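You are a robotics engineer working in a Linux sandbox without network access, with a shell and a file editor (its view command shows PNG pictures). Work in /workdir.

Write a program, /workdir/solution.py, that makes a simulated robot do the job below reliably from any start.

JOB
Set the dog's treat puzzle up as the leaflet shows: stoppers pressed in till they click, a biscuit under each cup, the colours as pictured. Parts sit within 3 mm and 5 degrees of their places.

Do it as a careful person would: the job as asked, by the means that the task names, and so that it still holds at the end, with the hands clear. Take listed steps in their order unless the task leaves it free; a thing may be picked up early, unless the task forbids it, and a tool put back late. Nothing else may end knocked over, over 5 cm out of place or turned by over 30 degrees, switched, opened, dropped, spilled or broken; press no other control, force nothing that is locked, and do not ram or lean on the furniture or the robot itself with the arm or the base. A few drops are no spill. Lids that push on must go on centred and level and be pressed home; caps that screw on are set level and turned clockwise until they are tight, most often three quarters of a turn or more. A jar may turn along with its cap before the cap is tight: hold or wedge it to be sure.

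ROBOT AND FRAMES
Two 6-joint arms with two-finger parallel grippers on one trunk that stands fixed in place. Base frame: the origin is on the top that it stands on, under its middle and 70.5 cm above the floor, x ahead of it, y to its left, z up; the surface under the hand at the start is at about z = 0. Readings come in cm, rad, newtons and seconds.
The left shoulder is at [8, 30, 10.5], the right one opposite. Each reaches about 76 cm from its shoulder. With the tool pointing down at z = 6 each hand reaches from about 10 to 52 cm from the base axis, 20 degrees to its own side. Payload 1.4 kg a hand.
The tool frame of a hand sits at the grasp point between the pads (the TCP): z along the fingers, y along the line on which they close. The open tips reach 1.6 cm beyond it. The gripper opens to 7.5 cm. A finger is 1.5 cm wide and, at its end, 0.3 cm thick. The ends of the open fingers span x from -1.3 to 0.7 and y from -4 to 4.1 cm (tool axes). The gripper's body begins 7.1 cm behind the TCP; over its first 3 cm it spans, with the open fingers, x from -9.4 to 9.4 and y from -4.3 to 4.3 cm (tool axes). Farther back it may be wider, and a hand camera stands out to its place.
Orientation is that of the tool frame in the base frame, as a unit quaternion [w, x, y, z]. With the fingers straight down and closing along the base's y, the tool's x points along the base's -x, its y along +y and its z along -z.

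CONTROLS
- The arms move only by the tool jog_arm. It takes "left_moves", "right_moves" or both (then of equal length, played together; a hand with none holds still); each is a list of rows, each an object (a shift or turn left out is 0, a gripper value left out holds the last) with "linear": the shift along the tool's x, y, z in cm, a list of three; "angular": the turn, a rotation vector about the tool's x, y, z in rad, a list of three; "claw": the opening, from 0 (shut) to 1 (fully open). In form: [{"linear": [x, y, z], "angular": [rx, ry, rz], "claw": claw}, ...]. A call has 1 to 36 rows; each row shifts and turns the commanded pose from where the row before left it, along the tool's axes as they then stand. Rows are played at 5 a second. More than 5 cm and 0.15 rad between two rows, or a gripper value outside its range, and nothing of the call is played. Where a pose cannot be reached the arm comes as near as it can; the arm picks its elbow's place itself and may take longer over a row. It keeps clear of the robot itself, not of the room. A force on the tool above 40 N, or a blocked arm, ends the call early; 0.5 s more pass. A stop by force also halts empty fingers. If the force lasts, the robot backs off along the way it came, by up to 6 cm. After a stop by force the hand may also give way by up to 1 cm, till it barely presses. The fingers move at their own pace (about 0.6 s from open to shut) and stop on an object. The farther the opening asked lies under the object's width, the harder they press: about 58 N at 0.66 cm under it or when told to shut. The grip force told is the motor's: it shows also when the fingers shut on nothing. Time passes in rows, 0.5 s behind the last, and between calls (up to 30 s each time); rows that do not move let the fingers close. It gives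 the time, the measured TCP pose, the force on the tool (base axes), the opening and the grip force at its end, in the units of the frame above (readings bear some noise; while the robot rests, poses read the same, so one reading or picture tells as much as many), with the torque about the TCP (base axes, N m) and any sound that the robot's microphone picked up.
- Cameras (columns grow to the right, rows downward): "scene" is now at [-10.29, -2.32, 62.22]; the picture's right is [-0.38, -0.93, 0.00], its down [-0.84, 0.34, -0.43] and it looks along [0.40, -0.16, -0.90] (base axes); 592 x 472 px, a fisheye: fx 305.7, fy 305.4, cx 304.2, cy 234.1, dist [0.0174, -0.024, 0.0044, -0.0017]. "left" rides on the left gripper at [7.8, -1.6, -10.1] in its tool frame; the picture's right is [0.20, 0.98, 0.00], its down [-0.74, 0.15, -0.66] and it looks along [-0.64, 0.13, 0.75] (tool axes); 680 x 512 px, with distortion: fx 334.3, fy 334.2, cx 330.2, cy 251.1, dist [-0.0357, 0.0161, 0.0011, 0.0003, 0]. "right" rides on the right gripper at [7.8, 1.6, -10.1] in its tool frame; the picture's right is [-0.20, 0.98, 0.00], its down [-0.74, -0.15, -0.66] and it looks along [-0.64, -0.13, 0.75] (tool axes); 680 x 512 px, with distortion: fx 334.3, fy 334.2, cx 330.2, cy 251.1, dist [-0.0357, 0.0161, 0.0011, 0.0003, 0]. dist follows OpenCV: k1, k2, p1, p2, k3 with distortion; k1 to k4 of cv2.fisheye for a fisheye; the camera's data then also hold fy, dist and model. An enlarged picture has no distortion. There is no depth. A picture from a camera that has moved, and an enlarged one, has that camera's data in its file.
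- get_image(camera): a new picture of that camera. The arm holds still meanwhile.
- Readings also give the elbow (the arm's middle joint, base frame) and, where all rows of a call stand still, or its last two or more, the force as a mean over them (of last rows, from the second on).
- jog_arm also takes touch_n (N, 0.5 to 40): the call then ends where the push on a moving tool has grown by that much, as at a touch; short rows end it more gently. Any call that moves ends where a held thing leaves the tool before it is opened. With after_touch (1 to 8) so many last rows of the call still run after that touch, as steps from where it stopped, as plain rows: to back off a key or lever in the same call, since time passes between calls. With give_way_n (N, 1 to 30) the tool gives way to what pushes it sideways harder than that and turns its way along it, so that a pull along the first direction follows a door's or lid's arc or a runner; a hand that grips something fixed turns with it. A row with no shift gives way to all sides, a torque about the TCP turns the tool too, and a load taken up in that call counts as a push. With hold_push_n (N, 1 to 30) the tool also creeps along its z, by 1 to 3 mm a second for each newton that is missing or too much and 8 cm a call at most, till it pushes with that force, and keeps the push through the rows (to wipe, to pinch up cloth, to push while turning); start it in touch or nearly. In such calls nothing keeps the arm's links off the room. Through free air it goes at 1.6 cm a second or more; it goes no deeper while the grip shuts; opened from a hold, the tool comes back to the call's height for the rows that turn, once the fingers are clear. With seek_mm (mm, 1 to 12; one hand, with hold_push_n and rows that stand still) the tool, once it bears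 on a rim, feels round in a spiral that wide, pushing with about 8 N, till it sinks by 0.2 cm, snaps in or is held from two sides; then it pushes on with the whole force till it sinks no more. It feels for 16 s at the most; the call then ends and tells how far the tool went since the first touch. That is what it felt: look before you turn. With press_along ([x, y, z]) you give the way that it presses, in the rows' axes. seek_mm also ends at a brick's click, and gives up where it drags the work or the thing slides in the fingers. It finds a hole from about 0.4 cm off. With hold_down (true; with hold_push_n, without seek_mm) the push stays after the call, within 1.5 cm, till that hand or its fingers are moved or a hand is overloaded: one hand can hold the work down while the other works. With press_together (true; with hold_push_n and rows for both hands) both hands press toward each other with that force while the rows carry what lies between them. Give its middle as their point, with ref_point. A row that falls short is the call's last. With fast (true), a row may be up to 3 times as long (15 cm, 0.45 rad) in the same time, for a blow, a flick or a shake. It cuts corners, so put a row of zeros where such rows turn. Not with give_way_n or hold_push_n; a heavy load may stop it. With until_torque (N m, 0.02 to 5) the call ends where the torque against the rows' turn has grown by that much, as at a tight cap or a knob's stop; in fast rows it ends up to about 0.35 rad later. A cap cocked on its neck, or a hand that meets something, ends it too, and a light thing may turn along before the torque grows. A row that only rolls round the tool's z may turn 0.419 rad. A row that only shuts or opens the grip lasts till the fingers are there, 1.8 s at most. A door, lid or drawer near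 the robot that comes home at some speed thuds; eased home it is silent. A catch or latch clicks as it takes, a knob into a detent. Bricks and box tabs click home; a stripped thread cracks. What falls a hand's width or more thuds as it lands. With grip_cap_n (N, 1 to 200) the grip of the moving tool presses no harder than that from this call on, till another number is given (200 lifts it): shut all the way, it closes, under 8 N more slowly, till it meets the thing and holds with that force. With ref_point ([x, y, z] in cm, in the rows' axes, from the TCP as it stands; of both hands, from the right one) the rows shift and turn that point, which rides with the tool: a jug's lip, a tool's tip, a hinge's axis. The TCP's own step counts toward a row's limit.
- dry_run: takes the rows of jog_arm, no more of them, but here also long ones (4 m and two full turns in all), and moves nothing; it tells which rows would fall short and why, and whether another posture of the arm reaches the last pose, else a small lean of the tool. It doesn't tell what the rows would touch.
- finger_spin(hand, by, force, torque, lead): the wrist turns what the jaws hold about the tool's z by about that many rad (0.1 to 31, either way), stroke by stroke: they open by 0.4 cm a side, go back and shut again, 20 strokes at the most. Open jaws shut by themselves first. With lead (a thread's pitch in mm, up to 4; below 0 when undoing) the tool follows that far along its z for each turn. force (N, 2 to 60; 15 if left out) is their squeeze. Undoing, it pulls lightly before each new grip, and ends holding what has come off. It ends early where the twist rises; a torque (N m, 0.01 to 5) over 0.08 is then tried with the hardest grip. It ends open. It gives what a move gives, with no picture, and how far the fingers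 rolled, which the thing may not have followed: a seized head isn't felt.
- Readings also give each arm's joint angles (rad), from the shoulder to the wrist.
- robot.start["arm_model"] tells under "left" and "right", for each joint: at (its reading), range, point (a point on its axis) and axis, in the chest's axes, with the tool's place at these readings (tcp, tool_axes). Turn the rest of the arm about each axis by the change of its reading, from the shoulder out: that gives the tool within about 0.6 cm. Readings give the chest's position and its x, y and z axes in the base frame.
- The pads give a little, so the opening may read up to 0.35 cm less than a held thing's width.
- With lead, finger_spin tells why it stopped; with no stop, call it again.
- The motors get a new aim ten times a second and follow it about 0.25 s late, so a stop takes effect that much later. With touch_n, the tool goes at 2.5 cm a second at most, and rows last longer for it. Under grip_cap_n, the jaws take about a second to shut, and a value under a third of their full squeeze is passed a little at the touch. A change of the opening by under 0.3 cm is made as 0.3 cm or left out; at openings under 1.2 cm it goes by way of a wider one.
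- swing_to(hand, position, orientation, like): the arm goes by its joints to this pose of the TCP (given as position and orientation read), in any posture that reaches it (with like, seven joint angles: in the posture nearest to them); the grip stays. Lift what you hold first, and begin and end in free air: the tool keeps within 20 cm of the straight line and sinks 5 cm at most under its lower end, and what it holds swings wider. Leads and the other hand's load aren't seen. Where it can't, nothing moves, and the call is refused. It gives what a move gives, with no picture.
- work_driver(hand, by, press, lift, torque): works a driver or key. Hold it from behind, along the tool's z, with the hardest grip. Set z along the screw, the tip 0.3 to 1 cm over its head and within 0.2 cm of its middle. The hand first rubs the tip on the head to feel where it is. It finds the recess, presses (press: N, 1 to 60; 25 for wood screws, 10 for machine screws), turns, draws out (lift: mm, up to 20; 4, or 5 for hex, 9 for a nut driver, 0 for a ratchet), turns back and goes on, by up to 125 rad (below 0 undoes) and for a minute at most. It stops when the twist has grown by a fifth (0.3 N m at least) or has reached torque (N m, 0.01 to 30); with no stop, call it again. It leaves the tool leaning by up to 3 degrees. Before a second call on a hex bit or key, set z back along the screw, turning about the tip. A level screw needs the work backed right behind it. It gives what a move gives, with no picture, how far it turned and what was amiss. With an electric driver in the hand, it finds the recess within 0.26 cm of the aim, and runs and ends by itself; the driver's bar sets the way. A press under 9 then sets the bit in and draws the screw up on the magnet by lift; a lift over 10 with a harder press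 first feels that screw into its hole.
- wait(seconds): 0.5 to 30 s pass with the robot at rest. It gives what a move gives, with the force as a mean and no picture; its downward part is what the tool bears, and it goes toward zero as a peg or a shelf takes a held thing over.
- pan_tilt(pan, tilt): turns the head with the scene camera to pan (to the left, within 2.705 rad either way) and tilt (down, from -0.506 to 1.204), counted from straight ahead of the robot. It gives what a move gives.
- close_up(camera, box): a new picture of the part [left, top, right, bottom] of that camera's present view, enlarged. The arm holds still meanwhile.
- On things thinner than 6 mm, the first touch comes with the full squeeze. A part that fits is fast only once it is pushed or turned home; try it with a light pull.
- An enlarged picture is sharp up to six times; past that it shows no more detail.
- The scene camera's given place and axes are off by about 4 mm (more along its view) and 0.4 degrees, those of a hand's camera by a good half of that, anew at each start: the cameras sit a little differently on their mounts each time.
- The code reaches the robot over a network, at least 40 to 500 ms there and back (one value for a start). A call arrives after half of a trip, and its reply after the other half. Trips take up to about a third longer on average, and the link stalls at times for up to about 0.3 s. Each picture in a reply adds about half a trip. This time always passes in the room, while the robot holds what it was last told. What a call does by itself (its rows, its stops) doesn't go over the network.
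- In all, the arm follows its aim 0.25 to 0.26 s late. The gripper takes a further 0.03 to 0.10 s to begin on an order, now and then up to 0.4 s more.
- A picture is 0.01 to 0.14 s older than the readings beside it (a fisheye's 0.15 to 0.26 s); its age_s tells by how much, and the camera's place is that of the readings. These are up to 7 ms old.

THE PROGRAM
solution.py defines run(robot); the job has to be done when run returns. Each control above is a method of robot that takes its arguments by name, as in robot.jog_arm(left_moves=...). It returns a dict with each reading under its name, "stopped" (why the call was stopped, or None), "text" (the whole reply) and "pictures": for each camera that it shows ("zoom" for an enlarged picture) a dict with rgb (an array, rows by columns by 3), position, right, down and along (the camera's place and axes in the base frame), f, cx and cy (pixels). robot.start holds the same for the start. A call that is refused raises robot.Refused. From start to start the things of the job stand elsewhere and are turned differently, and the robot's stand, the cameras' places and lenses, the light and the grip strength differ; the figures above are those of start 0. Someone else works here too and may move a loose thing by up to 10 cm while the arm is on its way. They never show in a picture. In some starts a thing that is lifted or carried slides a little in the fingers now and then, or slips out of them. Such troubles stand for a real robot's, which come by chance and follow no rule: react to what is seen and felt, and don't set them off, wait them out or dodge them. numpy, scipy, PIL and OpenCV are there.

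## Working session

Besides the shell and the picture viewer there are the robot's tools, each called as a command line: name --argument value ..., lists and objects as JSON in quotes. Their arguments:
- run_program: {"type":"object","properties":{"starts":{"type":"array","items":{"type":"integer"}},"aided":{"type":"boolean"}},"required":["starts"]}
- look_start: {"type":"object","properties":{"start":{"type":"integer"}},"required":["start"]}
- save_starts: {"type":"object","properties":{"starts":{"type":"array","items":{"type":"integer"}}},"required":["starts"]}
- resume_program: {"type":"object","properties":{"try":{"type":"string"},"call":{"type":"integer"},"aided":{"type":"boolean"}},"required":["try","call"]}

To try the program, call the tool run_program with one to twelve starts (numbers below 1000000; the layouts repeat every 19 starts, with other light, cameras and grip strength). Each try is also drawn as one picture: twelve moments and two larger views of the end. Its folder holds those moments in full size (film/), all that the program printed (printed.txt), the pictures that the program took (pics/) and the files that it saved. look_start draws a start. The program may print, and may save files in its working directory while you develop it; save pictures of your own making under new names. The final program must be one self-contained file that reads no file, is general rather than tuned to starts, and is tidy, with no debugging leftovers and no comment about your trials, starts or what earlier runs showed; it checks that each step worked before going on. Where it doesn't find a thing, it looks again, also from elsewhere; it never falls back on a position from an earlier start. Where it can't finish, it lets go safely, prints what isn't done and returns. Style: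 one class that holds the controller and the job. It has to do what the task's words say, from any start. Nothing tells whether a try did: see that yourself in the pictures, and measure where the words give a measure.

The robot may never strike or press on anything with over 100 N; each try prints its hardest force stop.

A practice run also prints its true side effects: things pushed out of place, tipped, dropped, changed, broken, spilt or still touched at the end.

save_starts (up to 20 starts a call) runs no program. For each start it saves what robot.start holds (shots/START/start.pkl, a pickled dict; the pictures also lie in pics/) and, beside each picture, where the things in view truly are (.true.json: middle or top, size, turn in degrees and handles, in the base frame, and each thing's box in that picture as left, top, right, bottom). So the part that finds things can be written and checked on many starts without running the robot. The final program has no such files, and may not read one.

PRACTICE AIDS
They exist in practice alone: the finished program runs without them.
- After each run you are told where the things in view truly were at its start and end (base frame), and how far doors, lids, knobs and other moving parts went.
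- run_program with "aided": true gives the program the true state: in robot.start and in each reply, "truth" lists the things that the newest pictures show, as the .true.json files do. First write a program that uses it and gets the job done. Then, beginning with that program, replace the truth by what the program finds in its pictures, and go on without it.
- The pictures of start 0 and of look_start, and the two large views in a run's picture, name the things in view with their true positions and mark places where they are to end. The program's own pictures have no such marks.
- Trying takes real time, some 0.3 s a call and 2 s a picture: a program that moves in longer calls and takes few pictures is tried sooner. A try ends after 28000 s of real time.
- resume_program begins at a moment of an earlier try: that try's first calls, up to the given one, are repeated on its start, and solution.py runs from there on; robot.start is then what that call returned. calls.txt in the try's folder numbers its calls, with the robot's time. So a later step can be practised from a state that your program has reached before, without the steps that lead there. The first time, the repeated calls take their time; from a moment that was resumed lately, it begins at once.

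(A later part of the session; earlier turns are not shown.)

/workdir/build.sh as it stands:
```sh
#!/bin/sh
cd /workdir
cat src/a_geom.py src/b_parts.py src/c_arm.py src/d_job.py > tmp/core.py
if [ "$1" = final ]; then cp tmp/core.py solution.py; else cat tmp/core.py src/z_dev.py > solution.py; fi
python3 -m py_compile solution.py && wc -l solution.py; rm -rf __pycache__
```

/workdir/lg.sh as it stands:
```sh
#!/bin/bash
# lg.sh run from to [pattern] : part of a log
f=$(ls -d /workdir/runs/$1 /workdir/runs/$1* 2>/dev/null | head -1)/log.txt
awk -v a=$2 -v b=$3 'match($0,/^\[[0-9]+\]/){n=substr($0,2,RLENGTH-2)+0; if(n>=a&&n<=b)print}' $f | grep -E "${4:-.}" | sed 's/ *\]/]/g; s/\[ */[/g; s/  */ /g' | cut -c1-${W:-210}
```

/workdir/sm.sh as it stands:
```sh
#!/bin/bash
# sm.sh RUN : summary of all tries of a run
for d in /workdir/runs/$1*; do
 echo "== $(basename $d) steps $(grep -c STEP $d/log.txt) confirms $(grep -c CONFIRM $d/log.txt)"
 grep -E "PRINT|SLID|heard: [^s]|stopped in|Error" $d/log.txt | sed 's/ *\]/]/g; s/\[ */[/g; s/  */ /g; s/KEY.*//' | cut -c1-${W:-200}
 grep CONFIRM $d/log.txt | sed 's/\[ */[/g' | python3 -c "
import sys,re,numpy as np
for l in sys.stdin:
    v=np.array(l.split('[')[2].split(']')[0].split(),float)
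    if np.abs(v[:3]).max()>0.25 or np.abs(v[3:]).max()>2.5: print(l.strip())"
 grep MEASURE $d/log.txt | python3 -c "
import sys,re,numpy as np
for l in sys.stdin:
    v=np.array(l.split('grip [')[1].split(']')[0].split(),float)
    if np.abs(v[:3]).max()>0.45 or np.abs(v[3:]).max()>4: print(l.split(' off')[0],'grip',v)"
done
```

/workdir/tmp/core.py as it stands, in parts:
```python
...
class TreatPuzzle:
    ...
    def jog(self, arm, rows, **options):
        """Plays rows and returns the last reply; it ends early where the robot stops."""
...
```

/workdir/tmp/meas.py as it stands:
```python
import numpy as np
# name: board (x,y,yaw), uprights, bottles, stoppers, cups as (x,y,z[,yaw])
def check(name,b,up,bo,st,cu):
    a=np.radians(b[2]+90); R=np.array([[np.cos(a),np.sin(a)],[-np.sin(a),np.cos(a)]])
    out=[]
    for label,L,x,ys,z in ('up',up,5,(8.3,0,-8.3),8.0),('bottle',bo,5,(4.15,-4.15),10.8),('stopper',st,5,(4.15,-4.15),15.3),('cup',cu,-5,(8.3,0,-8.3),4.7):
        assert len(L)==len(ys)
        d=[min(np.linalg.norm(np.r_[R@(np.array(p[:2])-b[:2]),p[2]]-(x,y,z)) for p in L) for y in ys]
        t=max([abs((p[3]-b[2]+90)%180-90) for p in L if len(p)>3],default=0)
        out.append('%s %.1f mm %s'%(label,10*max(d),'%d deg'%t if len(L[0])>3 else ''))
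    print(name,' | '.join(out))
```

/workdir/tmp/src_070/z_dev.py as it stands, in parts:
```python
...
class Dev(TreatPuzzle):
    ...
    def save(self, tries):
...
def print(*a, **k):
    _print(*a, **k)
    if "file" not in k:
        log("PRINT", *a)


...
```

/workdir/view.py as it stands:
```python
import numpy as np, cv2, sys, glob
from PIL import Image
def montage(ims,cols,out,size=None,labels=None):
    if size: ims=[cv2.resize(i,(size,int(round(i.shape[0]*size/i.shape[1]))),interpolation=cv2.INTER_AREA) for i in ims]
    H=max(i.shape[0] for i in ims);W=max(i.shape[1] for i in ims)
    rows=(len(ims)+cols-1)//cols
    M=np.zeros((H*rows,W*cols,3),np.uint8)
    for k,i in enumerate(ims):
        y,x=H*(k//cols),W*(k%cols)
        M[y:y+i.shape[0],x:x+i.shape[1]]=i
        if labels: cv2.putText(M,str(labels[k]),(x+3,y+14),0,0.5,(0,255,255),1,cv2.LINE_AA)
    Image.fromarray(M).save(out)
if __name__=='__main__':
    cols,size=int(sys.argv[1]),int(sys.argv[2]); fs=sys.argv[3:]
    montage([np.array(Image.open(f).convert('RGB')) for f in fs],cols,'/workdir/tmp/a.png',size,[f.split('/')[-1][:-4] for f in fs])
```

run_program --starts '[1414,1515,1616,1717,1818,1919]'

```text
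start 1414: the program ran to its end; ended at 891 s after 450 calls; force stops 0; side effects: none; picture: runs/075_start1414/film.png
truly, at the start (base frame, cm): puzzle board middle [30.8, -9.7, 1.2], turned -89.0 degrees; puzzle upright middle [35.6, -33.3, 7.6], turned -87.0 degrees; puzzle upright middle [35.9, -40.8, 7.6], turned -87.0 degrees; puzzle upright middle [36.3, -48.3, 7.6], turned -87.0 degrees; treat bottle middle [25.6, -35.1, 4.7], turned -87.0 degrees; treat bottle middle [26.2, -47.5, 4.7], turned -87.0 degrees; dog biscuit middle [23.8, 36.0, 1.3], turned -87.0 degrees; hiding cup middle [35.8, 27.6, 3.3], turned -87.0 degrees; dog biscuit middle [24.2, 29.8, 1.3], turned -87.0 degrees; hiding cup middle [36.3, 19.3, 3.3], turned -87.0 degrees; dog biscuit middle [24.5, 23.6, 1.3], turned -87.0 degrees; hiding cup middle [35.4, 35.9, 3.3], turned -87.0 degrees; bottle stopper middle [23.3, 15.9, 1.4], turned -87.0 degrees; bottle stopper middle [30.6, 13.8, 1.4], turned -87.0 degrees; treat tray middle [30.0, 24.8, 0.6], turned -87.0 degrees; upright tray middle [30.7, -41.1, 1.0], turned -87.0 degrees
truly, at the end (base frame, cm): puzzle board middle [30.8, -9.7, 1.2], turned -89.0 degrees; puzzle upright middle [35.7, -1.3, 8.0], turned -89.0 degrees; puzzle upright middle [35.9, -9.6, 8.0], turned -89.0 degrees; puzzle upright middle [36.0, -17.9, 8.0], turned -89.0 degrees; treat bottle middle [35.8, -5.4, 10.8], turned 91.0 degrees; treat bottle middle [36.0, -13.9, 10.8], turned 91.0 degrees; hiding cup middle [25.6, -1.4, 4.7], turned -168.0 degrees; hiding cup middle [25.9, -9.7, 4.7], turned -138.0 degrees; hiding cup middle [26.0, -18.1, 4.7], turned -168.0 degrees; bottle stopper middle [35.8, -5.4, 15.3], turned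 -171.0 degrees; bottle stopper middle [36.0, -13.9, 15.3], turned -156.0 degrees; coffee mill crank middle [29.0, -78.7, 19.8], turned to 0.0 degrees (shut 0.0, open 360.0); coffee mill drawer middle [26.8, -72.0, 3.2], slid to 0.0 (shut 0.0, open 7.5); coffee mill middle [29.0, -72.0, 8.3], turned -90.0 degrees; mug middle [24.4, -88.1, 4.6], turned 150.0 degrees
truly, parts that move: coffee mill crank turns from 0 (shut) to 360 (open) degrees: 0 at the start, 0 to 0 on the way, 0 at the end; coffee mill drawer slides from 0 (shut) to 75 (open) mm: 0 at the start, 0 to 0 on the way, 0 at the end
Setback: the stopper may not have stayed in its place
The puzzle is set up.

start 1515: the program ran to its end; ended at 1345 s after 508 calls; force stops 0; side effects: none; picture: runs/075_start1515/film.png
truly, at the start (base frame, cm): puzzle board middle [28.8, -9.4, 1.2], turned -87.0 degrees; puzzle upright middle [36.0, -34.6, 7.6], turned -88.0 degrees; puzzle upright middle [36.2, -42.1, 7.6], turned -88.0 degrees; puzzle upright middle [36.4, -49.6, 7.6], turned -88.0 degrees; treat bottle middle [26.0, -36.2, 4.7], turned -88.0 degrees; treat bottle middle [26.4, -48.7, 4.7], turned -88.0 degrees; dog biscuit middle [24.9, 33.8, 1.3], turned -90.0 degrees; hiding cup middle [36.3, 24.7, 3.3], turned -90.0 degrees; dog biscuit middle [24.9, 27.6, 1.3], turned -90.0 degrees; hiding cup middle [36.3, 16.4, 3.3], turned -90.0 degrees; dog biscuit middle [24.8, 21.4, 1.3], turned -90.0 degrees; hiding cup middle [36.4, 33.0, 3.3], turned -90.0 degrees; bottle stopper middle [23.1, 13.8, 1.4], turned -90.0 degrees; bottle stopper middle [30.2, 11.3, 1.4], turned -90.0 degrees; treat tray middle [30.3, 22.3, 0.6], turned -90.0 degrees; treat puzzle leaflet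 middle [54.0, 18.0, 13.3], turned -90.0 degrees
truly, at the end (base frame, cm): puzzle board middle [28.8, -9.4, 1.2], turned -87.0 degrees; puzzle upright middle [33.4, -0.9, 8.0], turned -87.0 degrees; puzzle upright middle [33.8, -9.2, 8.0], turned -87.0 degrees; puzzle upright middle [34.2, -17.5, 8.0], turned -87.0 degrees; treat bottle middle [33.6, -5.1, 10.8], turned 92.0 degrees; treat bottle middle [34.0, -13.3, 10.8], turned 93.0 degrees; hiding cup middle [23.3, -1.4, 4.7], turned -152.0 degrees; hiding cup middle [23.8, -9.8, 4.7], turned -162.0 degrees; hiding cup middle [24.3, -17.9, 4.7], turned 79.0 degrees; bottle stopper middle [33.7, -5.1, 15.3], turned -174.0 degrees; bottle stopper middle [34.0, -13.3, 15.3], turned -145.0 degrees; coffee mill crank middle [29.0, -78.7, 19.8], turned to 0.0 degrees (shut 0.0, open 360.0); coffee mill drawer middle [26.8, -72.0, 3.2], slid to 0.0 (shut 0.0, open 7.5); coffee mill middle [29.0, -72.0, 8.3], turned -90.0 degrees; mug middle [24.4, -88.1, 4.6], turned 150.0 degrees
truly, parts that move: coffee mill crank turns from 0 (shut) to 360 (open) degrees: 0 at the start, 0 to 0 on the way, 0 at the end; coffee mill drawer slides from 0 (shut) to 75 (open) mm: 0 at the start, 0 to 0 on the way, 0 at the end
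Setback: the board is not where it was
Setback: the board is not where it was
Setback: the board is not where it was
The puzzle is set up.

start 1616: the program ran to its end; ended at 850 s after 385 calls; force stops 0; side effects: none; picture: runs/075_start1616/film.png
truly, at the start (base frame, cm): puzzle board middle [28.3, -8.1, 1.2], turned -94.0 degrees; puzzle upright middle [36.3, -34.9, 7.6], turned -89.0 degrees; puzzle upright middle [36.4, -42.4, 7.6], turned -89.0 degrees; puzzle upright middle [36.6, -49.9, 7.6], turned -89.0 degrees; treat bottle middle [26.3, -36.3, 4.7], turned -89.0 degrees; dog biscuit middle [26.2, 35.1, 1.3], turned -91.0 degrees; hiding cup middle [37.5, 26.0, 3.3], turned -91.0 degrees; dog biscuit middle [26.1, 28.9, 1.3], turned -91.0 degrees; hiding cup middle [37.4, 17.7, 3.3], turned -91.0 degrees; dog biscuit middle [26.0, 22.7, 1.3], turned -91.0 degrees; hiding cup middle [37.7, 34.3, 3.3], turned -91.0 degrees; bottle stopper middle [24.2, 15.1, 1.4], turned -91.0 degrees; bottle stopper middle [31.4, 12.5, 1.4], turned -91.0 degrees; treat tray middle [31.5, 23.5, 0.6], turned -91.0 degrees; treat puzzle leaflet middle [54.0, 18.0, 13.3], turned -90.0 degrees; upright tray middle [31.2, -42.5, 1.0], turned -89.0 degrees
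truly, at the end (base frame, cm): puzzle board middle [28.3, -8.1, 1.2], turned -94.0 degrees; puzzle upright middle [33.8, -0.2, 8.0], turned -94.0 degrees; puzzle upright middle [33.2, -8.5, 8.0], turned -94.0 degrees; puzzle upright middle [32.7, -16.8, 8.0], turned -94.0 degrees; treat bottle middle [33.5, -4.2, 10.8], turned 86.0 degrees; treat bottle middle [32.9, -12.6, 10.8], turned 86.0 degrees; hiding cup middle [23.7, 0.5, 4.7], turned -150.0 degrees; hiding cup middle [23.3, -7.8, 4.7], turned -151.0 degrees; hiding cup middle [22.6, -16.1, 4.7], turned -170.0 degrees; bottle stopper middle [32.9, -12.6, 15.3], turned -22.0 degrees; bottle stopper middle [33.5, -4.2, 15.3], turned -91.0 degrees; coffee mill crank middle [29.0, -78.7, 19.8], turned to 0.0 degrees (shut 0.0, open 360.0); coffee mill drawer middle [26.8, -72.0, 3.2], slid to 0.0 (shut 0.0, open 7.5); coffee mill middle [29.0, -72.0, 8.3], turned -90.0 degrees; mug middle [24.4, -88.1, 4.6], turned 150.0 degrees
truly, parts that move: coffee mill crank turns from 0 (shut) to 360 (open) degrees: 0 at the start, 0 to 0 on the way, 0 at the end; coffee mill drawer slides from 0 (shut) to 75 (open) mm: 0 at the start, 0 to 0 on the way, 0 at the end
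The puzzle is set up.

start 1717: the program ran to its end; ended at 1466 s after 580 calls; force stops 0; side effects: none; picture: runs/075_start1717/film.png
truly, at the start (base frame, cm): puzzle board middle [30.3, -13.0, 1.2], turned -94.0 degrees; puzzle upright middle [36.7, -37.8, 7.6], turned -91.0 degrees; puzzle upright middle [36.6, -45.3, 7.6], turned -91.0 degrees; puzzle upright middle [36.4, -52.8, 7.6], turned -91.0 degrees; treat bottle middle [26.7, -38.9, 4.7], turned -91.0 degrees; treat bottle middle [26.4, -51.3, 4.7], turned -91.0 degrees; dog biscuit middle [25.5, 31.3, 1.3], turned -90.0 degrees; hiding cup middle [37.0, 22.3, 3.3], turned -90.0 degrees; dog biscuit middle [25.5, 25.1, 1.3], turned -90.0 degrees; hiding cup middle [36.9, 14.0, 3.3], turned -90.0 degrees; dog biscuit middle [25.4, 18.9, 1.3], turned -90.0 degrees; hiding cup middle [37.0, 30.6, 3.3], turned -90.0 degrees; bottle stopper middle [23.7, 11.3, 1.4], turned -90.0 degrees; bottle stopper middle [30.9, 8.8, 1.4], turned -90.0 degrees; upright tray middle [31.4, -45.2, 1.0], turned -91.0 degrees; treat tray middle [31.0, 19.8, 0.6], turned -90.0 degrees
truly, at the end (base frame, cm): puzzle board middle [30.3, -13.0, 1.2], turned -94.0 degrees; puzzle upright middle [35.8, -5.1, 8.0], turned -94.0 degrees; puzzle upright middle [35.3, -13.4, 8.0], turned -94.0 degrees; puzzle upright middle [34.8, -21.6, 8.0], turned -93.0 degrees; treat bottle middle [35.6, -9.3, 10.8], turned 86.0 degrees; treat bottle middle [35.1, -17.5, 10.8], turned 86.0 degrees; hiding cup middle [25.8, -4.4, 4.7], turned -155.0 degrees; hiding cup middle [25.3, -12.8, 4.7], turned -24.0 degrees; hiding cup middle [24.8, -21.1, 4.7], turned -175.0 degrees; bottle stopper middle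 [35.0, -17.5, 15.3], turned 29.0 degrees; bottle stopper middle [35.6, -9.3, 15.3], turned -111.0 degrees; coffee mill crank middle [29.0, -83.7, 19.8], turned to 0.0 degrees (shut 0.0, open 360.0); coffee mill drawer middle [26.8, -77.0, 3.2], slid to 0.0 (shut 0.0, open 7.5); coffee mill middle [29.0, -77.0, 8.3], turned -90.0 degrees; mug middle [24.4, -93.1, 4.6], turned 150.0 degrees
truly, parts that move: coffee mill crank turns from 0 (shut) to 360 (open) degrees: 0 at the start, 0 to 0 on the way, 0 at the end; coffee mill drawer slides from 0 (shut) to 75 (open) mm: 0 at the start, 0 to 0 on the way, 0 at the end
Setback: the stopper has slipped out of the fingers
Setback: the yellow cup does not go in
Setback: the yellow cup has slipped out of the fingers
The puzzle is set up.

start 1818: the program ran to its end; ended at 1253 s after 511 calls; force stops 0; side effects: none; picture: runs/075_start1818/film.png
truly, at the start (base frame, cm): puzzle board middle [29.4, -9.0, 1.2], turned -81.0 degrees; puzzle upright middle [36.9, -32.8, 7.6], turned -89.0 degrees; puzzle upright middle [36.9, -40.2, 7.6], turned -90.0 degrees; puzzle upright middle [36.9, -47.7, 7.6], turned -90.0 degrees; treat bottle middle [26.9, -34.0, 4.7], turned -90.0 degrees; treat bottle middle [26.9, -46.4, 4.7], turned -90.0 degrees; dog biscuit middle [24.7, 37.3, 1.3], turned -87.0 degrees; hiding cup middle [36.6, 28.8, 3.3], turned -87.0 degrees; dog biscuit middle [25.0, 31.1, 1.3], turned -87.0 degrees; hiding cup middle [37.0, 20.6, 3.3], turned -87.0 degrees; dog biscuit middle [25.3, 24.9, 1.3], turned -87.0 degrees; hiding cup middle [36.2, 37.1, 3.3], turned -87.0 degrees; bottle stopper middle [24.0, 17.2, 1.4], turned -87.0 degrees; bottle stopper middle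 [31.3, 15.1, 1.4], turned -87.0 degrees; treat tray middle [30.7, 26.1, 0.6], turned -87.0 degrees; upright tray middle [31.7, -40.2, 1.0], turned -90.0 degrees
truly, at the end (base frame, cm): puzzle board middle [29.4, -9.0, 1.2], turned -81.0 degrees; puzzle upright middle [33.1, 0.0, 8.0], turned -81.0 degrees; puzzle upright middle [34.4, -8.1, 8.0], turned -81.0 degrees; puzzle upright middle [35.7, -16.4, 8.0], turned -81.0 degrees; treat bottle middle [33.8, -4.1, 10.8], turned 99.0 degrees; treat bottle middle [35.0, -12.2, 10.8], turned 99.0 degrees; hiding cup middle [23.1, -1.5, 4.7], turned -164.0 degrees; hiding cup middle [24.5, -9.6, 4.7], turned -163.0 degrees; hiding cup middle [25.8, -17.9, 4.7], turned -177.0 degrees; bottle stopper middle [35.0, -12.2, 15.3], turned -161.0 degrees; bottle stopper middle [33.8, -4.1, 15.3], turned -70.0 degrees; coffee mill crank middle [29.0, -78.7, 19.8], turned to 0.0 degrees (shut 0.0, open 360.0); coffee mill drawer middle [26.8, -72.0, 3.2], slid to 0.0 (shut 0.0, open 7.5); coffee mill middle [29.0, -72.0, 8.3], turned -90.0 degrees; mug middle [24.4, -88.1, 4.6], turned 150.0 degrees
truly, parts that move: coffee mill crank turns from 0 (shut) to 360 (open) degrees: 0 at the start, 0 to 0 on the way, 0 at the end; coffee mill drawer slides from 0 (shut) to 75 (open) mm: 0 at the start, 0 to 0 on the way, 0 at the end
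Setback: the upright does not go in
Setback: the fingers missed the biscuit
The puzzle is set up.

start 1919: the program ran to its end; ended at 1257 s after 516 calls; force stops 0; side effects: none; picture: runs/075_start1919/film.png
truly, at the start (base frame, cm): puzzle board middle [29.7, -8.5, 1.2], turned -82.0 degrees; puzzle upright middle [36.0, -34.5, 7.6], turned -91.0 degrees; puzzle upright middle [35.9, -42.0, 7.6], turned -91.0 degrees; puzzle upright middle [35.8, -49.5, 7.6], turned -91.0 degrees; treat bottle middle [26.0, -35.7, 4.7], turned -91.0 degrees; treat bottle middle [25.9, -48.1, 4.7], turned -91.0 degrees; dog biscuit middle [23.2, 35.0, 1.3], turned -84.0 degrees; hiding cup middle [35.5, 27.2, 3.3], turned -84.0 degrees; dog biscuit middle [23.8, 28.8, 1.3], turned -84.0 degrees; hiding cup middle [36.3, 18.9, 3.3], turned -84.0 degrees; dog biscuit middle [24.4, 22.7, 1.3], turned -84.0 degrees; hiding cup middle [34.7, 35.5, 3.3], turned -84.0 degrees; bottle stopper middle [23.5, 14.9, 1.4], turned -84.0 degrees; bottle stopper middle [30.9, 13.2, 1.4], turned -84.0 degrees; treat tray middle [29.8, 24.1, 0.6], turned -84.0 degrees; treat puzzle leaflet middle [53.7, 18.8, 13.3], turned -90.0 degrees
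truly, at the end (base frame, cm): puzzle board middle [29.7, -8.5, 1.2], turned -82.0 degrees; puzzle upright middle [33.5, 0.4, 8.0], turned -82.0 degrees; puzzle upright middle [34.6, -7.8, 8.0], turned -82.0 degrees; puzzle upright middle [35.8, -16.0, 8.0], turned -82.0 degrees; treat bottle middle [34.1, -3.6, 10.8], turned 98.0 degrees; treat bottle middle [35.2, -11.8, 10.8], turned 98.0 degrees; hiding cup middle [23.6, -0.9, 4.7], turned 99.0 degrees; hiding cup middle [24.7, -9.2, 4.7], turned -150.0 degrees; hiding cup middle [25.9, -17.3, 4.7], turned -162.0 degrees; bottle stopper middle [35.2, -11.8, 15.3], turned -159.0 degrees; bottle stopper middle [34.1, -3.6, 15.3], turned -67.0 degrees; coffee mill crank middle [29.0, -78.7, 19.8], turned to 0.0 degrees (shut 0.0, open 360.0); coffee mill drawer middle [26.8, -72.0, 3.2], slid to 0.0 (shut 0.0, open 7.5); coffee mill middle [29.0, -72.0, 8.3], turned -90.0 degrees; mug middle [24.4, -88.1, 4.6], turned 150.0 degrees
truly, parts that move: coffee mill crank turns from 0 (shut) to 360 (open) degrees: 0 at the start, 0 to 0 on the way, 0 at the end; coffee mill drawer slides from 0 (shut) to 75 (open) mm: 0 at the start, 0 to 0 on the way, 0 at the end
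Setback: the red cup has slipped out of the fingers
Setback: the fingers missed the red cup
The puzzle is set up.
```

```bash
cd /workdir; cat > tmp/m075.py <<'E'
from meas import check
check(707,(30.2,-5.7,-92),[(35.5,2.5,8,-92),(35.2,-5.8,8,-92),(34.9,-14.1,8,-92)],[(35.4,-1.6,10.8,88),(35.1,-10,10.8,88)],[(35.1,-10,15.3),(35.4,-1.6,15.3)],[(25.5,2.9,4.7),(25.1,-5.5,4.7),(25,-13.8,4.7)])
check(1414,(30.8,-9.7,-89),[(35.7,-1.3,8,-89),(35.9,-9.6,8,-89),(36,-17.9,8,-89)],[(35.8,-5.4,10.8,91),(36,-13.9,10.8,91)],[(35.8,-5.4,15.3),(36,-13.9,15.3)],[(25.6,-1.4,4.7),(25.9,-9.7,4.7),(26,-18.1,4.7)])
check(1515,(28.8,-9.4,-87),[(33.4,-.9,8,-87),(33.8,-9.2,8,-87),(34.2,-17.5,8,-87)],[(33.6,-5.1,10.8,92),(34,-13.3,10.8,93)],[(33.7,-5.1,15.3),(34,-13.3,15.3)],[(23.3,-1.4,4.7),(23.8,-9.8,4.7),(24.3,-17.9,4.7)])
check(1616,(28.3,-8.1,-94),[(33.8,-.2,8,-94),(33.2,-8.5,8,-94),(32.7,-16.8,8,-94)],[(33.5,-4.2,10.8,86),(32.9,-12.6,10.8,86)],[(32.9,-12.6,15.3),(33.5,-4.2,15.3)],[(23.7,.5,4.7),(23.3,-7.8,4.7),(22.6,-16.1,4.7)])
check(1717,(30.3,-13,-94),[(35.8,-5.1,8,-94),(35.3,-13.4,8,-94),(34.8,-21.6,8,-93)],[(35.6,-9.3,10.8,86),(35.1,-17.5,10.8,86)],[(35,-17.5,15.3),(35.6,-9.3,15.3)],[(25.8,-4.4,4.7),(25.3,-12.8,4.7),(24.8,-21.1,4.7)])
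check(1818,(29.4,-9,-81),[(33.1,0,8,-81),(34.4,-8.1,8,-81),(35.7,-16.4,8,-81)],[(33.8,-4.1,10.8,99),(35,-12.2,10.8,99)],[(35,-12.2,15.3),(33.8,-4.1,15.3)],[(23.1,-1.5,4.7),(24.5,-9.6,4.7),(25.8,-17.9,4.7)])
check(1919,(29.7,-8.5,-82),[(33.5,.4,8,-82),(34.6,-7.8,8,-82),(35.8,-16,8,-82)],[(34.1,-3.6,10.8,98),(35.2,-11.8,10.8,98)],[(35.2,-11.8,15.3),(34.1,-3.6,15.3)],[(23.6,-.9,4.7),(24.7,-9.2,4.7),(25.9,-17.3,4.7)])
E
(cd tmp; python3 m075.py)
cat > tmp/set.py <<'E'
"""for each recovery of a clean run: the hand pictures just before it; last row: the end"""
import sys,glob,os
from PIL import Image,ImageDraw
for d in sorted(glob.glob(f'/workdir/runs/{sys.argv[1]}_start*')):
    calls=[l.split() for l in open(d+'/calls.txt') if l[0].isdigit()]
    pics=[int(c[0]) for c in calls if c[-1] in('get_image','close_up')]
    files=sorted((f for f in glob.glob(d+'/pics/*.png') if '/000_' not in f),key=lambda f:int(os.path.basename(f).split('_')[0]))
    kinds=['z' if 'zoom' in f else 'h' for f in files]
    rec=[(pics[i],os.path.basename(files[i-1])[:-4]) for i in range(14,len(files)-2) if kinds[i]=='z' and kinds[i-1]=='h']
    print(os.path.basename(d),len(pics),len(files),rec)
E
python3 tmp/set.py 075; python3 - <<'E'
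import sys,glob,os
from PIL import Image,ImageDraw
dirs=sorted(glob.glob('/workdir/runs/075_start*')); S=260
M=Image.new('RGB',(S*6,S))
for i,d in enumerate(dirs):
    z=sorted(glob.glob(d+'/pics/*_zoom.png'),key=lambda f:int(os.path.basename(f).split('_')[0]))
    M.paste(Image.open(z[-1]).convert('RGB').resize((S,S),Image.LANCZOS),(i*S,0)); ImageDraw.Draw(M).text((i*S+3,3),d[-4:],fill=(255,255,0))
M.save('/workdir/tmp/a.png')
E
```

```text
707 up 0.8 mm 0 deg | bottle 1.4 mm 0 deg | stopper 1.4 mm  | cup 1.3 mm 
1414 up 1.0 mm 0 deg | bottle 1.9 mm 0 deg | stopper 1.9 mm  | cup 1.3 mm 
1515 up 0.8 mm 0 deg | bottle 1.1 mm 1 deg | stopper 1.6 mm  | cup 1.4 mm 
1616 up 1.0 mm 0 deg | bottle 1.3 mm 0 deg | stopper 1.3 mm  | cup 1.9 mm 
1717 up 1.0 mm 1 deg | bottle 1.0 mm 0 deg | stopper 0.9 mm  | cup 1.8 mm 
1818 up 1.3 mm 0 deg | bottle 1.2 mm 0 deg | stopper 1.2 mm  | cup 1.9 mm 
1919 up 0.5 mm 0 deg | bottle 1.2 mm 0 deg | stopper 1.2 mm  | cup 1.2 mm 
075_start1414 124 124 [(245, '274_left')]
075_start1515 145 145 [(239, '263_left'), (278, '308_left'), (398, '434_left')]
075_start1616 107 107 []
075_start1717 150 150 [(201, '227_right'), (448, '485_left'), (482, '523_right')]
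075_start1818 134 134 [(111, '125_right'), (332, '348_left')]
075_start1919 145 145 [(419, '455_left'), (451, '487_left')]
```

View /workdir/tmp/a.png

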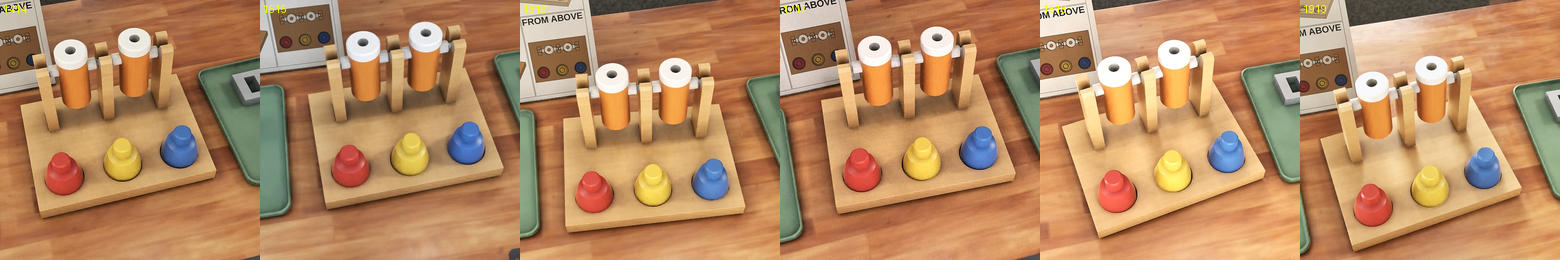

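```bash
cd /workdir && ./build.sh
```

```text
2053 solution.py
```

run_program --starts '[1414,1515,1717,1818]'

```text
start 1414: the program ran to its end; ended at 825 s after 413 calls; force stops 0; side effects: none; picture: runs/076_start1414/film.png
truly, at the start (base frame, cm): puzzle board middle [30.8, -9.7, 1.2], turned -89.0 degrees; puzzle upright middle [35.6, -33.3, 7.6], turned -87.0 degrees; puzzle upright middle [35.9, -40.8, 7.6], turned -87.0 degrees; puzzle upright middle [36.3, -48.3, 7.6], turned -87.0 degrees; treat bottle middle [25.6, -35.1, 4.7], turned -87.0 degrees; treat bottle middle [26.2, -47.5, 4.7], turned -87.0 degrees; dog biscuit middle [23.8, 36.0, 1.3], turned -87.0 degrees; hiding cup middle [35.8, 27.6, 3.3], turned -87.0 degrees; dog biscuit middle [24.2, 29.8, 1.3], turned -87.0 degrees; hiding cup middle [36.3, 19.3, 3.3], turned -87.0 degrees; dog biscuit middle [24.5, 23.6, 1.3], turned -87.0 degrees; hiding cup middle [35.4, 35.9, 3.3], turned -87.0 degrees; bottle stopper middle [23.3, 15.9, 1.4], turned -87.0 degrees; bottle stopper middle [30.6, 13.8, 1.4], turned -87.0 degrees; treat tray middle [30.0, 24.8, 0.6], turned -87.0 degrees; upright tray middle [30.7, -41.1, 1.0], turned -87.0 degrees
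truly, at the end (base frame, cm): puzzle board middle [30.8, -9.7, 1.2], turned -89.0 degrees; puzzle upright middle [35.7, -1.3, 8.0], turned -89.0 degrees; puzzle upright middle [35.8, -9.6, 8.0], turned -89.0 degrees; puzzle upright middle [35.9, -17.9, 8.0], turned -89.0 degrees; treat bottle middle [35.7, -5.3, 10.8], turned 91.0 degrees; treat bottle middle [35.9, -13.7, 10.8], turned 91.0 degrees; hiding cup middle [25.7, -1.4, 4.7], turned -162.0 degrees; hiding cup middle [25.9, -9.8, 4.7], turned -148.0 degrees; hiding cup middle [25.9, -18.0, 4.7], turned -179.0 degrees; bottle stopper middle [35.9, -13.7, 15.3], turned -158.0 degrees; bottle stopper middle [35.7, -5.3, 15.3], turned -103.0 degrees; coffee mill crank middle [29.0, -78.7, 19.8], turned to 0.0 degrees (shut 0.0, open 360.0); coffee mill drawer middle [26.8, -72.0, 3.2], slid to 0.0 (shut 0.0, open 7.5); coffee mill middle [29.0, -72.0, 8.3], turned -90.0 degrees; mug middle [24.4, -88.1, 4.6], turned 150.0 degrees
truly, parts that move: coffee mill crank turns from 0 (shut) to 360 (open) degrees: 0 at the start, 0 to 0 on the way, 0 at the end; coffee mill drawer slides from 0 (shut) to 75 (open) mm: 0 at the start, 0 to 0 on the way, 0 at the end
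The puzzle is set up.
calls 413 real 1215 s, cpu 235 s

start 1515: the program ran to its end; ended at 924 s after 417 calls; force stops 0; side effects: none; picture: runs/076_start1515/film.png
truly, at the start (base frame, cm): puzzle board middle [28.8, -9.4, 1.2], turned -87.0 degrees; puzzle upright middle [36.0, -34.6, 7.6], turned -88.0 degrees; puzzle upright middle [36.2, -42.1, 7.6], turned -88.0 degrees; puzzle upright middle [36.4, -49.6, 7.6], turned -88.0 degrees; treat bottle middle [26.0, -36.2, 4.7], turned -88.0 degrees; treat bottle middle [26.4, -48.7, 4.7], turned -88.0 degrees; dog biscuit middle [24.9, 33.8, 1.3], turned -90.0 degrees; hiding cup middle [36.3, 24.7, 3.3], turned -90.0 degrees; dog biscuit middle [24.9, 27.6, 1.3], turned -90.0 degrees; hiding cup middle [36.3, 16.4, 3.3], turned -90.0 degrees; dog biscuit middle [24.8, 21.4, 1.3], turned -90.0 degrees; hiding cup middle [36.4, 33.0, 3.3], turned -90.0 degrees; bottle stopper middle [23.1, 13.8, 1.4], turned -90.0 degrees; bottle stopper middle [30.2, 11.3, 1.4], turned -90.0 degrees; treat tray middle [30.3, 22.3, 0.6], turned -90.0 degrees; treat puzzle leaflet middle [54.0, 18.0, 13.3], turned -90.0 degrees
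truly, at the end (base frame, cm): puzzle board middle [28.8, -9.4, 1.2], turned -87.0 degrees; puzzle upright middle [33.4, -0.9, 8.0], turned -87.0 degrees; puzzle upright middle [33.8, -9.2, 8.0], turned -87.0 degrees; puzzle upright middle [34.1, -17.5, 8.0], turned -87.0 degrees; treat bottle middle [33.7, -5.0, 10.8], turned 93.0 degrees; treat bottle middle [34.0, -13.4, 10.8], turned 92.0 degrees; hiding cup middle [23.3, -1.3, 4.7], turned -151.0 degrees; hiding cup middle [23.9, -9.6, 4.7], turned -150.0 degrees; hiding cup middle [24.2, -17.9, 4.7], turned 116.0 degrees; bottle stopper middle [34.0, -13.4, 15.3], turned -18.0 degrees; bottle stopper middle [33.7, -5.0, 15.3], turned -91.0 degrees; coffee mill crank middle [29.0, -78.7, 19.8], turned to 0.0 degrees (shut 0.0, open 360.0); coffee mill drawer middle [26.8, -72.0, 3.2], slid to 0.0 (shut 0.0, open 7.5); coffee mill middle [29.0, -72.0, 8.3], turned -90.0 degrees; mug middle [24.4, -88.1, 4.6], turned 150.0 degrees
truly, parts that move: coffee mill crank turns from 0 (shut) to 360 (open) degrees: 0 at the start, 0 to 0 on the way, 0 at the end; coffee mill drawer slides from 0 (shut) to 75 (open) mm: 0 at the start, 0 to 0 on the way, 0 at the end
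Setback: the board is not where it was
The puzzle is set up.
calls 417 real 1313 s, cpu 252 s

start 1717: the program ran to its end; ended at 878 s after 382 calls; force stops 0; side effects: none; picture: runs/076_start1717/film.png
truly, at the start (base frame, cm): puzzle board middle [30.3, -13.0, 1.2], turned -94.0 degrees; puzzle upright middle [36.7, -37.8, 7.6], turned -91.0 degrees; puzzle upright middle [36.6, -45.3, 7.6], turned -91.0 degrees; puzzle upright middle [36.4, -52.8, 7.6], turned -91.0 degrees; treat bottle middle [26.7, -38.9, 4.7], turned -91.0 degrees; treat bottle middle [26.4, -51.3, 4.7], turned -91.0 degrees; dog biscuit middle [25.5, 31.3, 1.3], turned -90.0 degrees; hiding cup middle [37.0, 22.3, 3.3], turned -90.0 degrees; dog biscuit middle [25.5, 25.1, 1.3], turned -90.0 degrees; hiding cup middle [36.9, 14.0, 3.3], turned -90.0 degrees; dog biscuit middle [25.4, 18.9, 1.3], turned -90.0 degrees; hiding cup middle [37.0, 30.6, 3.3], turned -90.0 degrees; bottle stopper middle [23.7, 11.3, 1.4], turned -90.0 degrees; bottle stopper middle [30.9, 8.8, 1.4], turned -90.0 degrees; upright tray middle [31.4, -45.2, 1.0], turned -91.0 degrees; treat tray middle [31.0, 19.8, 0.6], turned -90.0 degrees
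truly, at the end (base frame, cm): puzzle board middle [30.3, -13.0, 1.2], turned -94.0 degrees; puzzle upright middle [35.8, -5.1, 8.0], turned -93.0 degrees; puzzle upright middle [35.3, -13.4, 8.0], turned -93.0 degrees; puzzle upright middle [34.8, -21.7, 8.0], turned -93.0 degrees; treat bottle middle [35.5, -9.1, 10.8], turned 86.0 degrees; treat bottle middle [35.0, -17.6, 10.8], turned 87.0 degrees; hiding cup middle [25.7, -4.4, 4.7], turned -159.0 degrees; hiding cup middle [25.2, -12.7, 4.7], turned -157.0 degrees; hiding cup middle [24.8, -21.1, 4.7], turned -172.0 degrees; bottle stopper middle [35.0, -17.6, 15.3], turned -24.0 degrees; bottle stopper middle [35.6, -9.1, 15.3], turned -95.0 degrees; coffee mill crank middle [29.0, -83.7, 19.8], turned to 0.0 degrees (shut 0.0, open 360.0); coffee mill drawer middle [26.8, -77.0, 3.2], slid to 0.0 (shut 0.0, open 7.5); coffee mill middle [29.0, -77.0, 8.3], turned -90.0 degrees; mug middle [24.4, -93.1, 4.6], turned 150.0 degrees
truly, parts that move: coffee mill crank turns from 0 (shut) to 360 (open) degrees: 0 at the start, 0 to 0 on the way, 0 at the end; coffee mill drawer slides from 0 (shut) to 75 (open) mm: 0 at the start, 0 to 0 on the way, 0 at the end
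The puzzle is set up.
calls 382 real 1430 s, cpu 207 s

start 1818: the program ran to its end; ended at 1049 s after 428 calls; force stops 0; side effects: none; picture: runs/076_start1818/film.png
truly, at the start (base frame, cm): puzzle board middle [29.4, -9.0, 1.2], turned -81.0 degrees; puzzle upright middle [36.9, -32.8, 7.6], turned -89.0 degrees; puzzle upright middle [36.9, -40.2, 7.6], turned -90.0 degrees; puzzle upright middle [36.9, -47.7, 7.6], turned -90.0 degrees; treat bottle middle [26.9, -34.0, 4.7], turned -90.0 degrees; treat bottle middle [26.9, -46.4, 4.7], turned -90.0 degrees; dog biscuit middle [24.7, 37.3, 1.3], turned -87.0 degrees; hiding cup middle [36.6, 28.8, 3.3], turned -87.0 degrees; dog biscuit middle [25.0, 31.1, 1.3], turned -87.0 degrees; hiding cup middle [37.0, 20.6, 3.3], turned -87.0 degrees; dog biscuit middle [25.3, 24.9, 1.3], turned -87.0 degrees; hiding cup middle [36.2, 37.1, 3.3], turned -87.0 degrees; bottle stopper middle [24.0, 17.2, 1.4], turned -87.0 degrees; bottle stopper middle [31.3, 15.1, 1.4], turned -87.0 degrees; treat tray middle [30.7, 26.1, 0.6], turned -87.0 degrees; upright tray middle [31.7, -40.2, 1.0], turned -90.0 degrees
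truly, at the end (base frame, cm): puzzle board middle [29.4, -9.0, 1.2], turned -81.0 degrees; puzzle upright middle [33.0, 0.0, 8.0], turned -81.0 degrees; puzzle upright middle [34.4, -8.1, 8.0], turned -81.0 degrees; puzzle upright middle [35.7, -16.4, 8.0], turned -81.0 degrees; treat bottle middle [33.7, -4.1, 10.8], turned 100.0 degrees; treat bottle middle [35.1, -12.3, 10.8], turned 99.0 degrees; hiding cup middle [23.1, -1.5, 4.7], turned -172.0 degrees; hiding cup middle [24.5, -9.9, 4.7], turned -140.0 degrees; hiding cup middle [25.8, -18.0, 4.7], turned -172.0 degrees; bottle stopper middle [35.1, -12.4, 15.3], turned -164.0 degrees; bottle stopper middle [33.7, -4.1, 15.3], turned -69.0 degrees; coffee mill crank middle [29.0, -78.7, 19.8], turned to 0.0 degrees (shut 0.0, open 360.0); coffee mill drawer middle [26.8, -72.0, 3.2], slid to 0.0 (shut 0.0, open 7.5); coffee mill middle [29.0, -72.0, 8.3], turned -90.0 degrees; mug middle [24.4, -88.1, 4.6], turned 150.0 degrees
truly, parts that move: coffee mill crank turns from 0 (shut) to 360 (open) degrees: 0 at the start, 0 to 0 on the way, 0 at the end; coffee mill drawer slides from 0 (shut) to 75 (open) mm: 0 at the start, 0 to 0 on the way, 0 at the end
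Setback: no biscuit is to be seen where one was expected
The puzzle is set up.
calls 428 real 1574 s, cpu 256 s
```

```bash
cd /workdir && cp tmp/final_075.py solution.py; W=130 ./sm.sh 076 | grep -v "stopped in\|CONFIRM\|MEASURE"
```

```text
== 076_start1414 steps 13 confirms 26
[413] PRINT The puzzle is set up.
[413] PRINT calls 413 real 1215 s, cpu 235 s
== 076_start1515 steps 14 confirms 36
[310] PRINT Setback: the board is not where it was
[417] PRINT The puzzle is set up.
[417] PRINT calls 417 real 1313 s, cpu 252 s
== 076_start1717 steps 13 confirms 26
[382] PRINT The puzzle is set up.
[382] PRINT calls 382 real 1430 s, cpu 207 s
== 076_start1818 steps 14 confirms 34
[273] PRINT Setback: no biscuit is to be seen where one was expected
[428] PRINT The puzzle is set up.
[428] PRINT calls 428 real 1574 s, cpu 256 s
```

```bash
cd /workdir && W=170 ./lg.sh 076_start1515 298 310 'PLAN|fit|PRINT|MEASURE' | tail -7; echo; W=170 ./lg.sh 076_start1818 266 290 'PLAN|fit biscuit|PRINT|seen|ADOPT|KNOWN|UNSURE' | tail -10; cat > tmp/low.py <<'E'
import sys,glob,re
for d in sorted(glob.glob(f'/workdir/runs/{sys.argv[1]}*')):
    L=open(d+'/log.txt').read().split('\n')
    b=sorted((float(m[2]),int(m[1]),float(m[3])) for l in L for m in [re.match(r'\[(\d+)\]\s+fit board clear ([\d.]+) score \S+ sight ([\d.]+)',l)] if m and int(m[1])>35)
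    steps=[];
    for l in L:
        if ' STEP ' in l: steps.append([l.split()[2][:2],0])
        if 'MEASURE' in l and steps: steps[-1][1]+=1
    print(d[-9:],'board',b[:4],' '.join('%s%d'%tuple(s) for s in steps))
E
python3 tmp/low.py 076; python3 tmp/low.py 074
```

```text
[299] fit biscuit clear 0.80 score 0.72 sight 0.51 col 0.99 at [23.56 -1.43 1.39] yaw 2.5 tilt 0.8 d [-0.04 -0.01 -0.16 -0.15 0.49 -0.]
[299] PLAN blue cup [36.57 33.24 0.48] left yaw 2 lean 22 0.8s
[304] fit blue cup clear 0.89 score 0.52 sight 1.00 col 0.98 at [36.65 33.04 0.05] yaw 0.6 tilt 0.7 d [0.13 -0.11 -0.08 0.04 0.31 -1.53]
[308] fit blue cup clear 0.90 score 0.55 sight 0.79 col 0.97 at [36.35 33.12 2.43] yaw 0.6 tilt 1.5 d [-0. 0. 0.01 0.1 -0.11 -0.]
[310] fit blue cup clear 0.93 score 0.53 sight 0.79 col 0.98 at [24.37 -17.63 9.38] yaw -72.3 tilt 2.3 d [0. 0. 0. -0.01 -0.04 0.]
[310] fit board clear 0.32 score 0.08 sight 0.31 col 0.86 at [28.19 -9.11 0.39] yaw 2.5 tilt 0.1 d [-0.76 0.39 0.37 0.17 -0.2 -0.04]
[310] PRINT Setback: the board is not where it was

[287] seen biscuit in 283 clear 0.90 col 0.84 [24.78 37.9 0.98] yaw 2 tilt 0
[287] seen red cup in 283 clear 0.91 col 0.71 [36.51 29.3 3.26] yaw -1 tilt 0
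[287] seen yellow cup in 283 clear 0.94 col 0.75 [36.9 20.99 3.33] yaw -9 tilt 0
[287] seen blue cup in 283 clear 0.88 col 0.77 [36.04 37.57 3.3] yaw 4 tilt 1
[287] ADOPT biscuit cost -0.73 [24.4 22.64 0.99] tilt 2
[287] seen biscuit in 283 clear 0.90 col 0.82 [24.4 22.64 0.99] yaw -0 tilt 2
[287] KNOWN missing {} trays [(array([30.47, 26.45]), 3), (array([31.62, -39.85]), 0)]
[287] KNOWN biscuit [24.4 22.64 0.99] axis [-0.03 0.02 1.]
[287] PLAN biscuit [24.43 22.62 0.1] left yaw 0 lean 17 0.7s
[290] seen biscuit in 290 clear 0.92 col 0.99 [24.24 22.68 1.25] yaw -0 tilt 1
start1414 board [(0.83, 97, 0.32), (0.84, 154, 0.21), (0.84, 220, 0.32), (0.85, 99, 0.35)] up2 up2 up7 bo2 bo2 st2 st2 bi3 bi2 bi2 bl2 ye3 re2
start1515 board [(0.32, 310, 0.31), (0.7, 345, 0.25), (0.85, 98, 0.35), (0.85, 108, 0.59)] up2 up2 up2 bo2 bo2 st2 st3 bi3 bi2 bi2 bl0 bl3 ye2 re2
start1717 board [(0.89, 99, 0.37), (0.89, 105, 0.57), (0.89, 261, 0.44), (0.89, 311, 0.27)] up2 up2 up2 bo2 bo2 st2 st2 bi2 bi2 bi2 bl3 ye2 re2
start1818 board [(0.82, 138, 0.56), (0.88, 129, 0.37), (0.88, 358, 0.37), (0.88, 387, 0.28)] up6 up2 up2 bo2 bo2 st2 st2 bi2 bi0 bi2 bi2 bl2 ye2 re2
start1010 board [(0.84, 180, 0.28), (0.86, 182, 0.35), (0.86, 271, 0.3), (0.87, 184, 0.36)] up0 up0 up0 up0 up2 up2 up2 bo4 bo2 st2 st2 bi3 bi2 bi2 bl2 ye6 re2
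```

```bash
cd /workdir && W=135 ./lg.sh 076_start1414 85 140 'SLID|MEASURE|touch_n.: 6' | sed 's/jog right.*P/ PRESS P/; s/gap.*//' | head -16; echo; W=135 ./lg.sh 076_start1818 40 90 'SLID|MEASURE|touch_n.: 6' | sed 's/jog right.*P/ PRESS P/; s/gap.*//' | head -14; python3 - <<'E'
import re
for r,a,b in (('076_start1414',85,140),('076_start1818',40,90),('074_start1010',440,480)):
    L=open(f'/workdir/runs/{r}/log.txt').read().split('\n')
    o=[]
    for i,l in enumerate(L):
        m=re.match(r'\[(\d+)\] jog.*touch_n.: 6',l)
        if m and a<=int(m[1])<=b and 'OFFSET' in L[i+1]: o.append(m[1]+' '+re.sub(r'\s+',' ',L[i+1].split('OFFSET')[1])[11:32])
    print(r,o)
E
python3 show.py 076_start1515 1 680 310
```

```text
[99] MEASURE upright off [-0.09 0.12 3.42 0.37 0.21 0.07] grip [0.31 -0.05 -0.18 0.24 0.71 -0.06]
[101] MEASURE upright off [0.05 0.04 2.67 0.11 -0.08 0.03] grip [0.31 -0.06 -0.18 0.25 0.74 -0.06]
[106]  PRESS P [35.74, -17.52, 12.72] F [0.3, 0.3, 0.0] 
[108] MEASURE upright off [0.12 0.16 2.56 0.17 -0.33 0.09] grip [0.32 -0.05 -0.19 0.2 0.73 -0.04]
[113]  PRESS P [35.63, -17.7, 12.57] F [-0.5, -0.8, -0.8] 
[115] MEASURE upright off [-0.1 -0.06 2.59 0.11 -0.37 0.04] grip [0.32 -0.05 -0.2 0.21 0.71 -0.04]
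[119]  PRESS P [35.67, -17.6, 12.65] F [-1.1, -0.2, -0.6] 
[121] MEASURE upright off [-0.06 0.28 2.44 0.16 0.11 -0.13] grip [0.33 -0.04 -0.19 0.15 0.79 -0.02]
[124]  PRESS P [35.72, -17.73, 12.67] F [0.2, 0.4, -0.8] 
[126] MEASURE upright off [0.32 -0.17 2.62 0.33 -0.26 -0.16] grip [0.32 -0.03 -0.2 0.1 0.77 -0.]
[130]  PRESS P [35.43, -17.44, 12.77] F [0.5, 0.3, 2.1] 
[132] MEASURE upright off [-0.2 0.19 2.27 -0.23 0.35 0.05] grip [0.34 -0.04 -0.2 0.14 0.84 -0.01]
[137]  PRESS P [35.63, -17.72, 11.67] F [0.2, 0.0, 0.3] 

[51] MEASURE upright off [0.09 -0.09 3.04 -1.11 0.27 -0.16] grip [0.37 0.11 -0.4 -0.59 1.67 0.46]
[53] MEASURE upright off [-0.17 0.08 2.56 0.19 -0.02 0.31] grip [0.37 0.1 -0.4 -0.53 1.66 0.43]
[57]  PRESS P [32.41, 0.88, 12.5] F [-1.2, -1.1, -0.3] 
[59] MEASURE upright off [0.01 0. 2.8 0.04 0.16 -0.] grip [0.37 0.09 -0.4 -0.44 1.68 0.39]
[65]  PRESS P [32.43, 0.82, 12.76] F [-0.7, -0.8, -0.2] 
[67] MEASURE upright off [-0.04 -0.22 2.59 0.12 -0.19 -0.11] grip [0.38 0.08 -0.4 -0.4 1.73 0.38]
[71]  PRESS P [32.52, 0.97, 12.88] F [-0.3, -0.4, -0.5] 
[73] MEASURE upright off [0.04 0.13 2.34 -0.08 -0.2 -0.06] grip [0.38 0.06 -0.41 -0.31 1.71 0.34]
[77]  PRESS P [32.38, 0.85, 12.57] F [0.0, 0.1, -0.7] 
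[79] MEASURE upright off [0.14 -0.16 2.76 0.26 0.16 0.54] grip [0.39 0.06 -0.41 -0.29 1.83 0.34]
[86]  PRESS P [32.32, 0.94, 11.64] F [-0.1, 2.0, -0.3] 
076_start1414 ['106 [ 0.2 0.04 1.47 0.09 ', '113 [ 0.03 -0.1 1.31 0.03', '119 [-0.28 -0.06 1.42 0. ', '124 [-0.11 0.08 1.41 0.22', '130 [-0.04 0.02 1.55 0. 0', '137 [ 0.14 0.19 0.36 0.48']
076_start1818 ['57 [-0.08 0.03 1.07 0.19', '65 [ 0.02 0. 1.37 0.43 -', '71 [-0.01 -0.03 1.49 0.2', '77 [-0.2 0.01 1.14 0.34 ', '86 [ 0.18 -0.03 0.25 0.2']
074_start1010 ['449 [ 0.07 -0.23 0.5 -0.3', '458 [-0.03 0.08 0.51 -0.2', '465 [ 0.09 -0.17 0.16 -0.']
```

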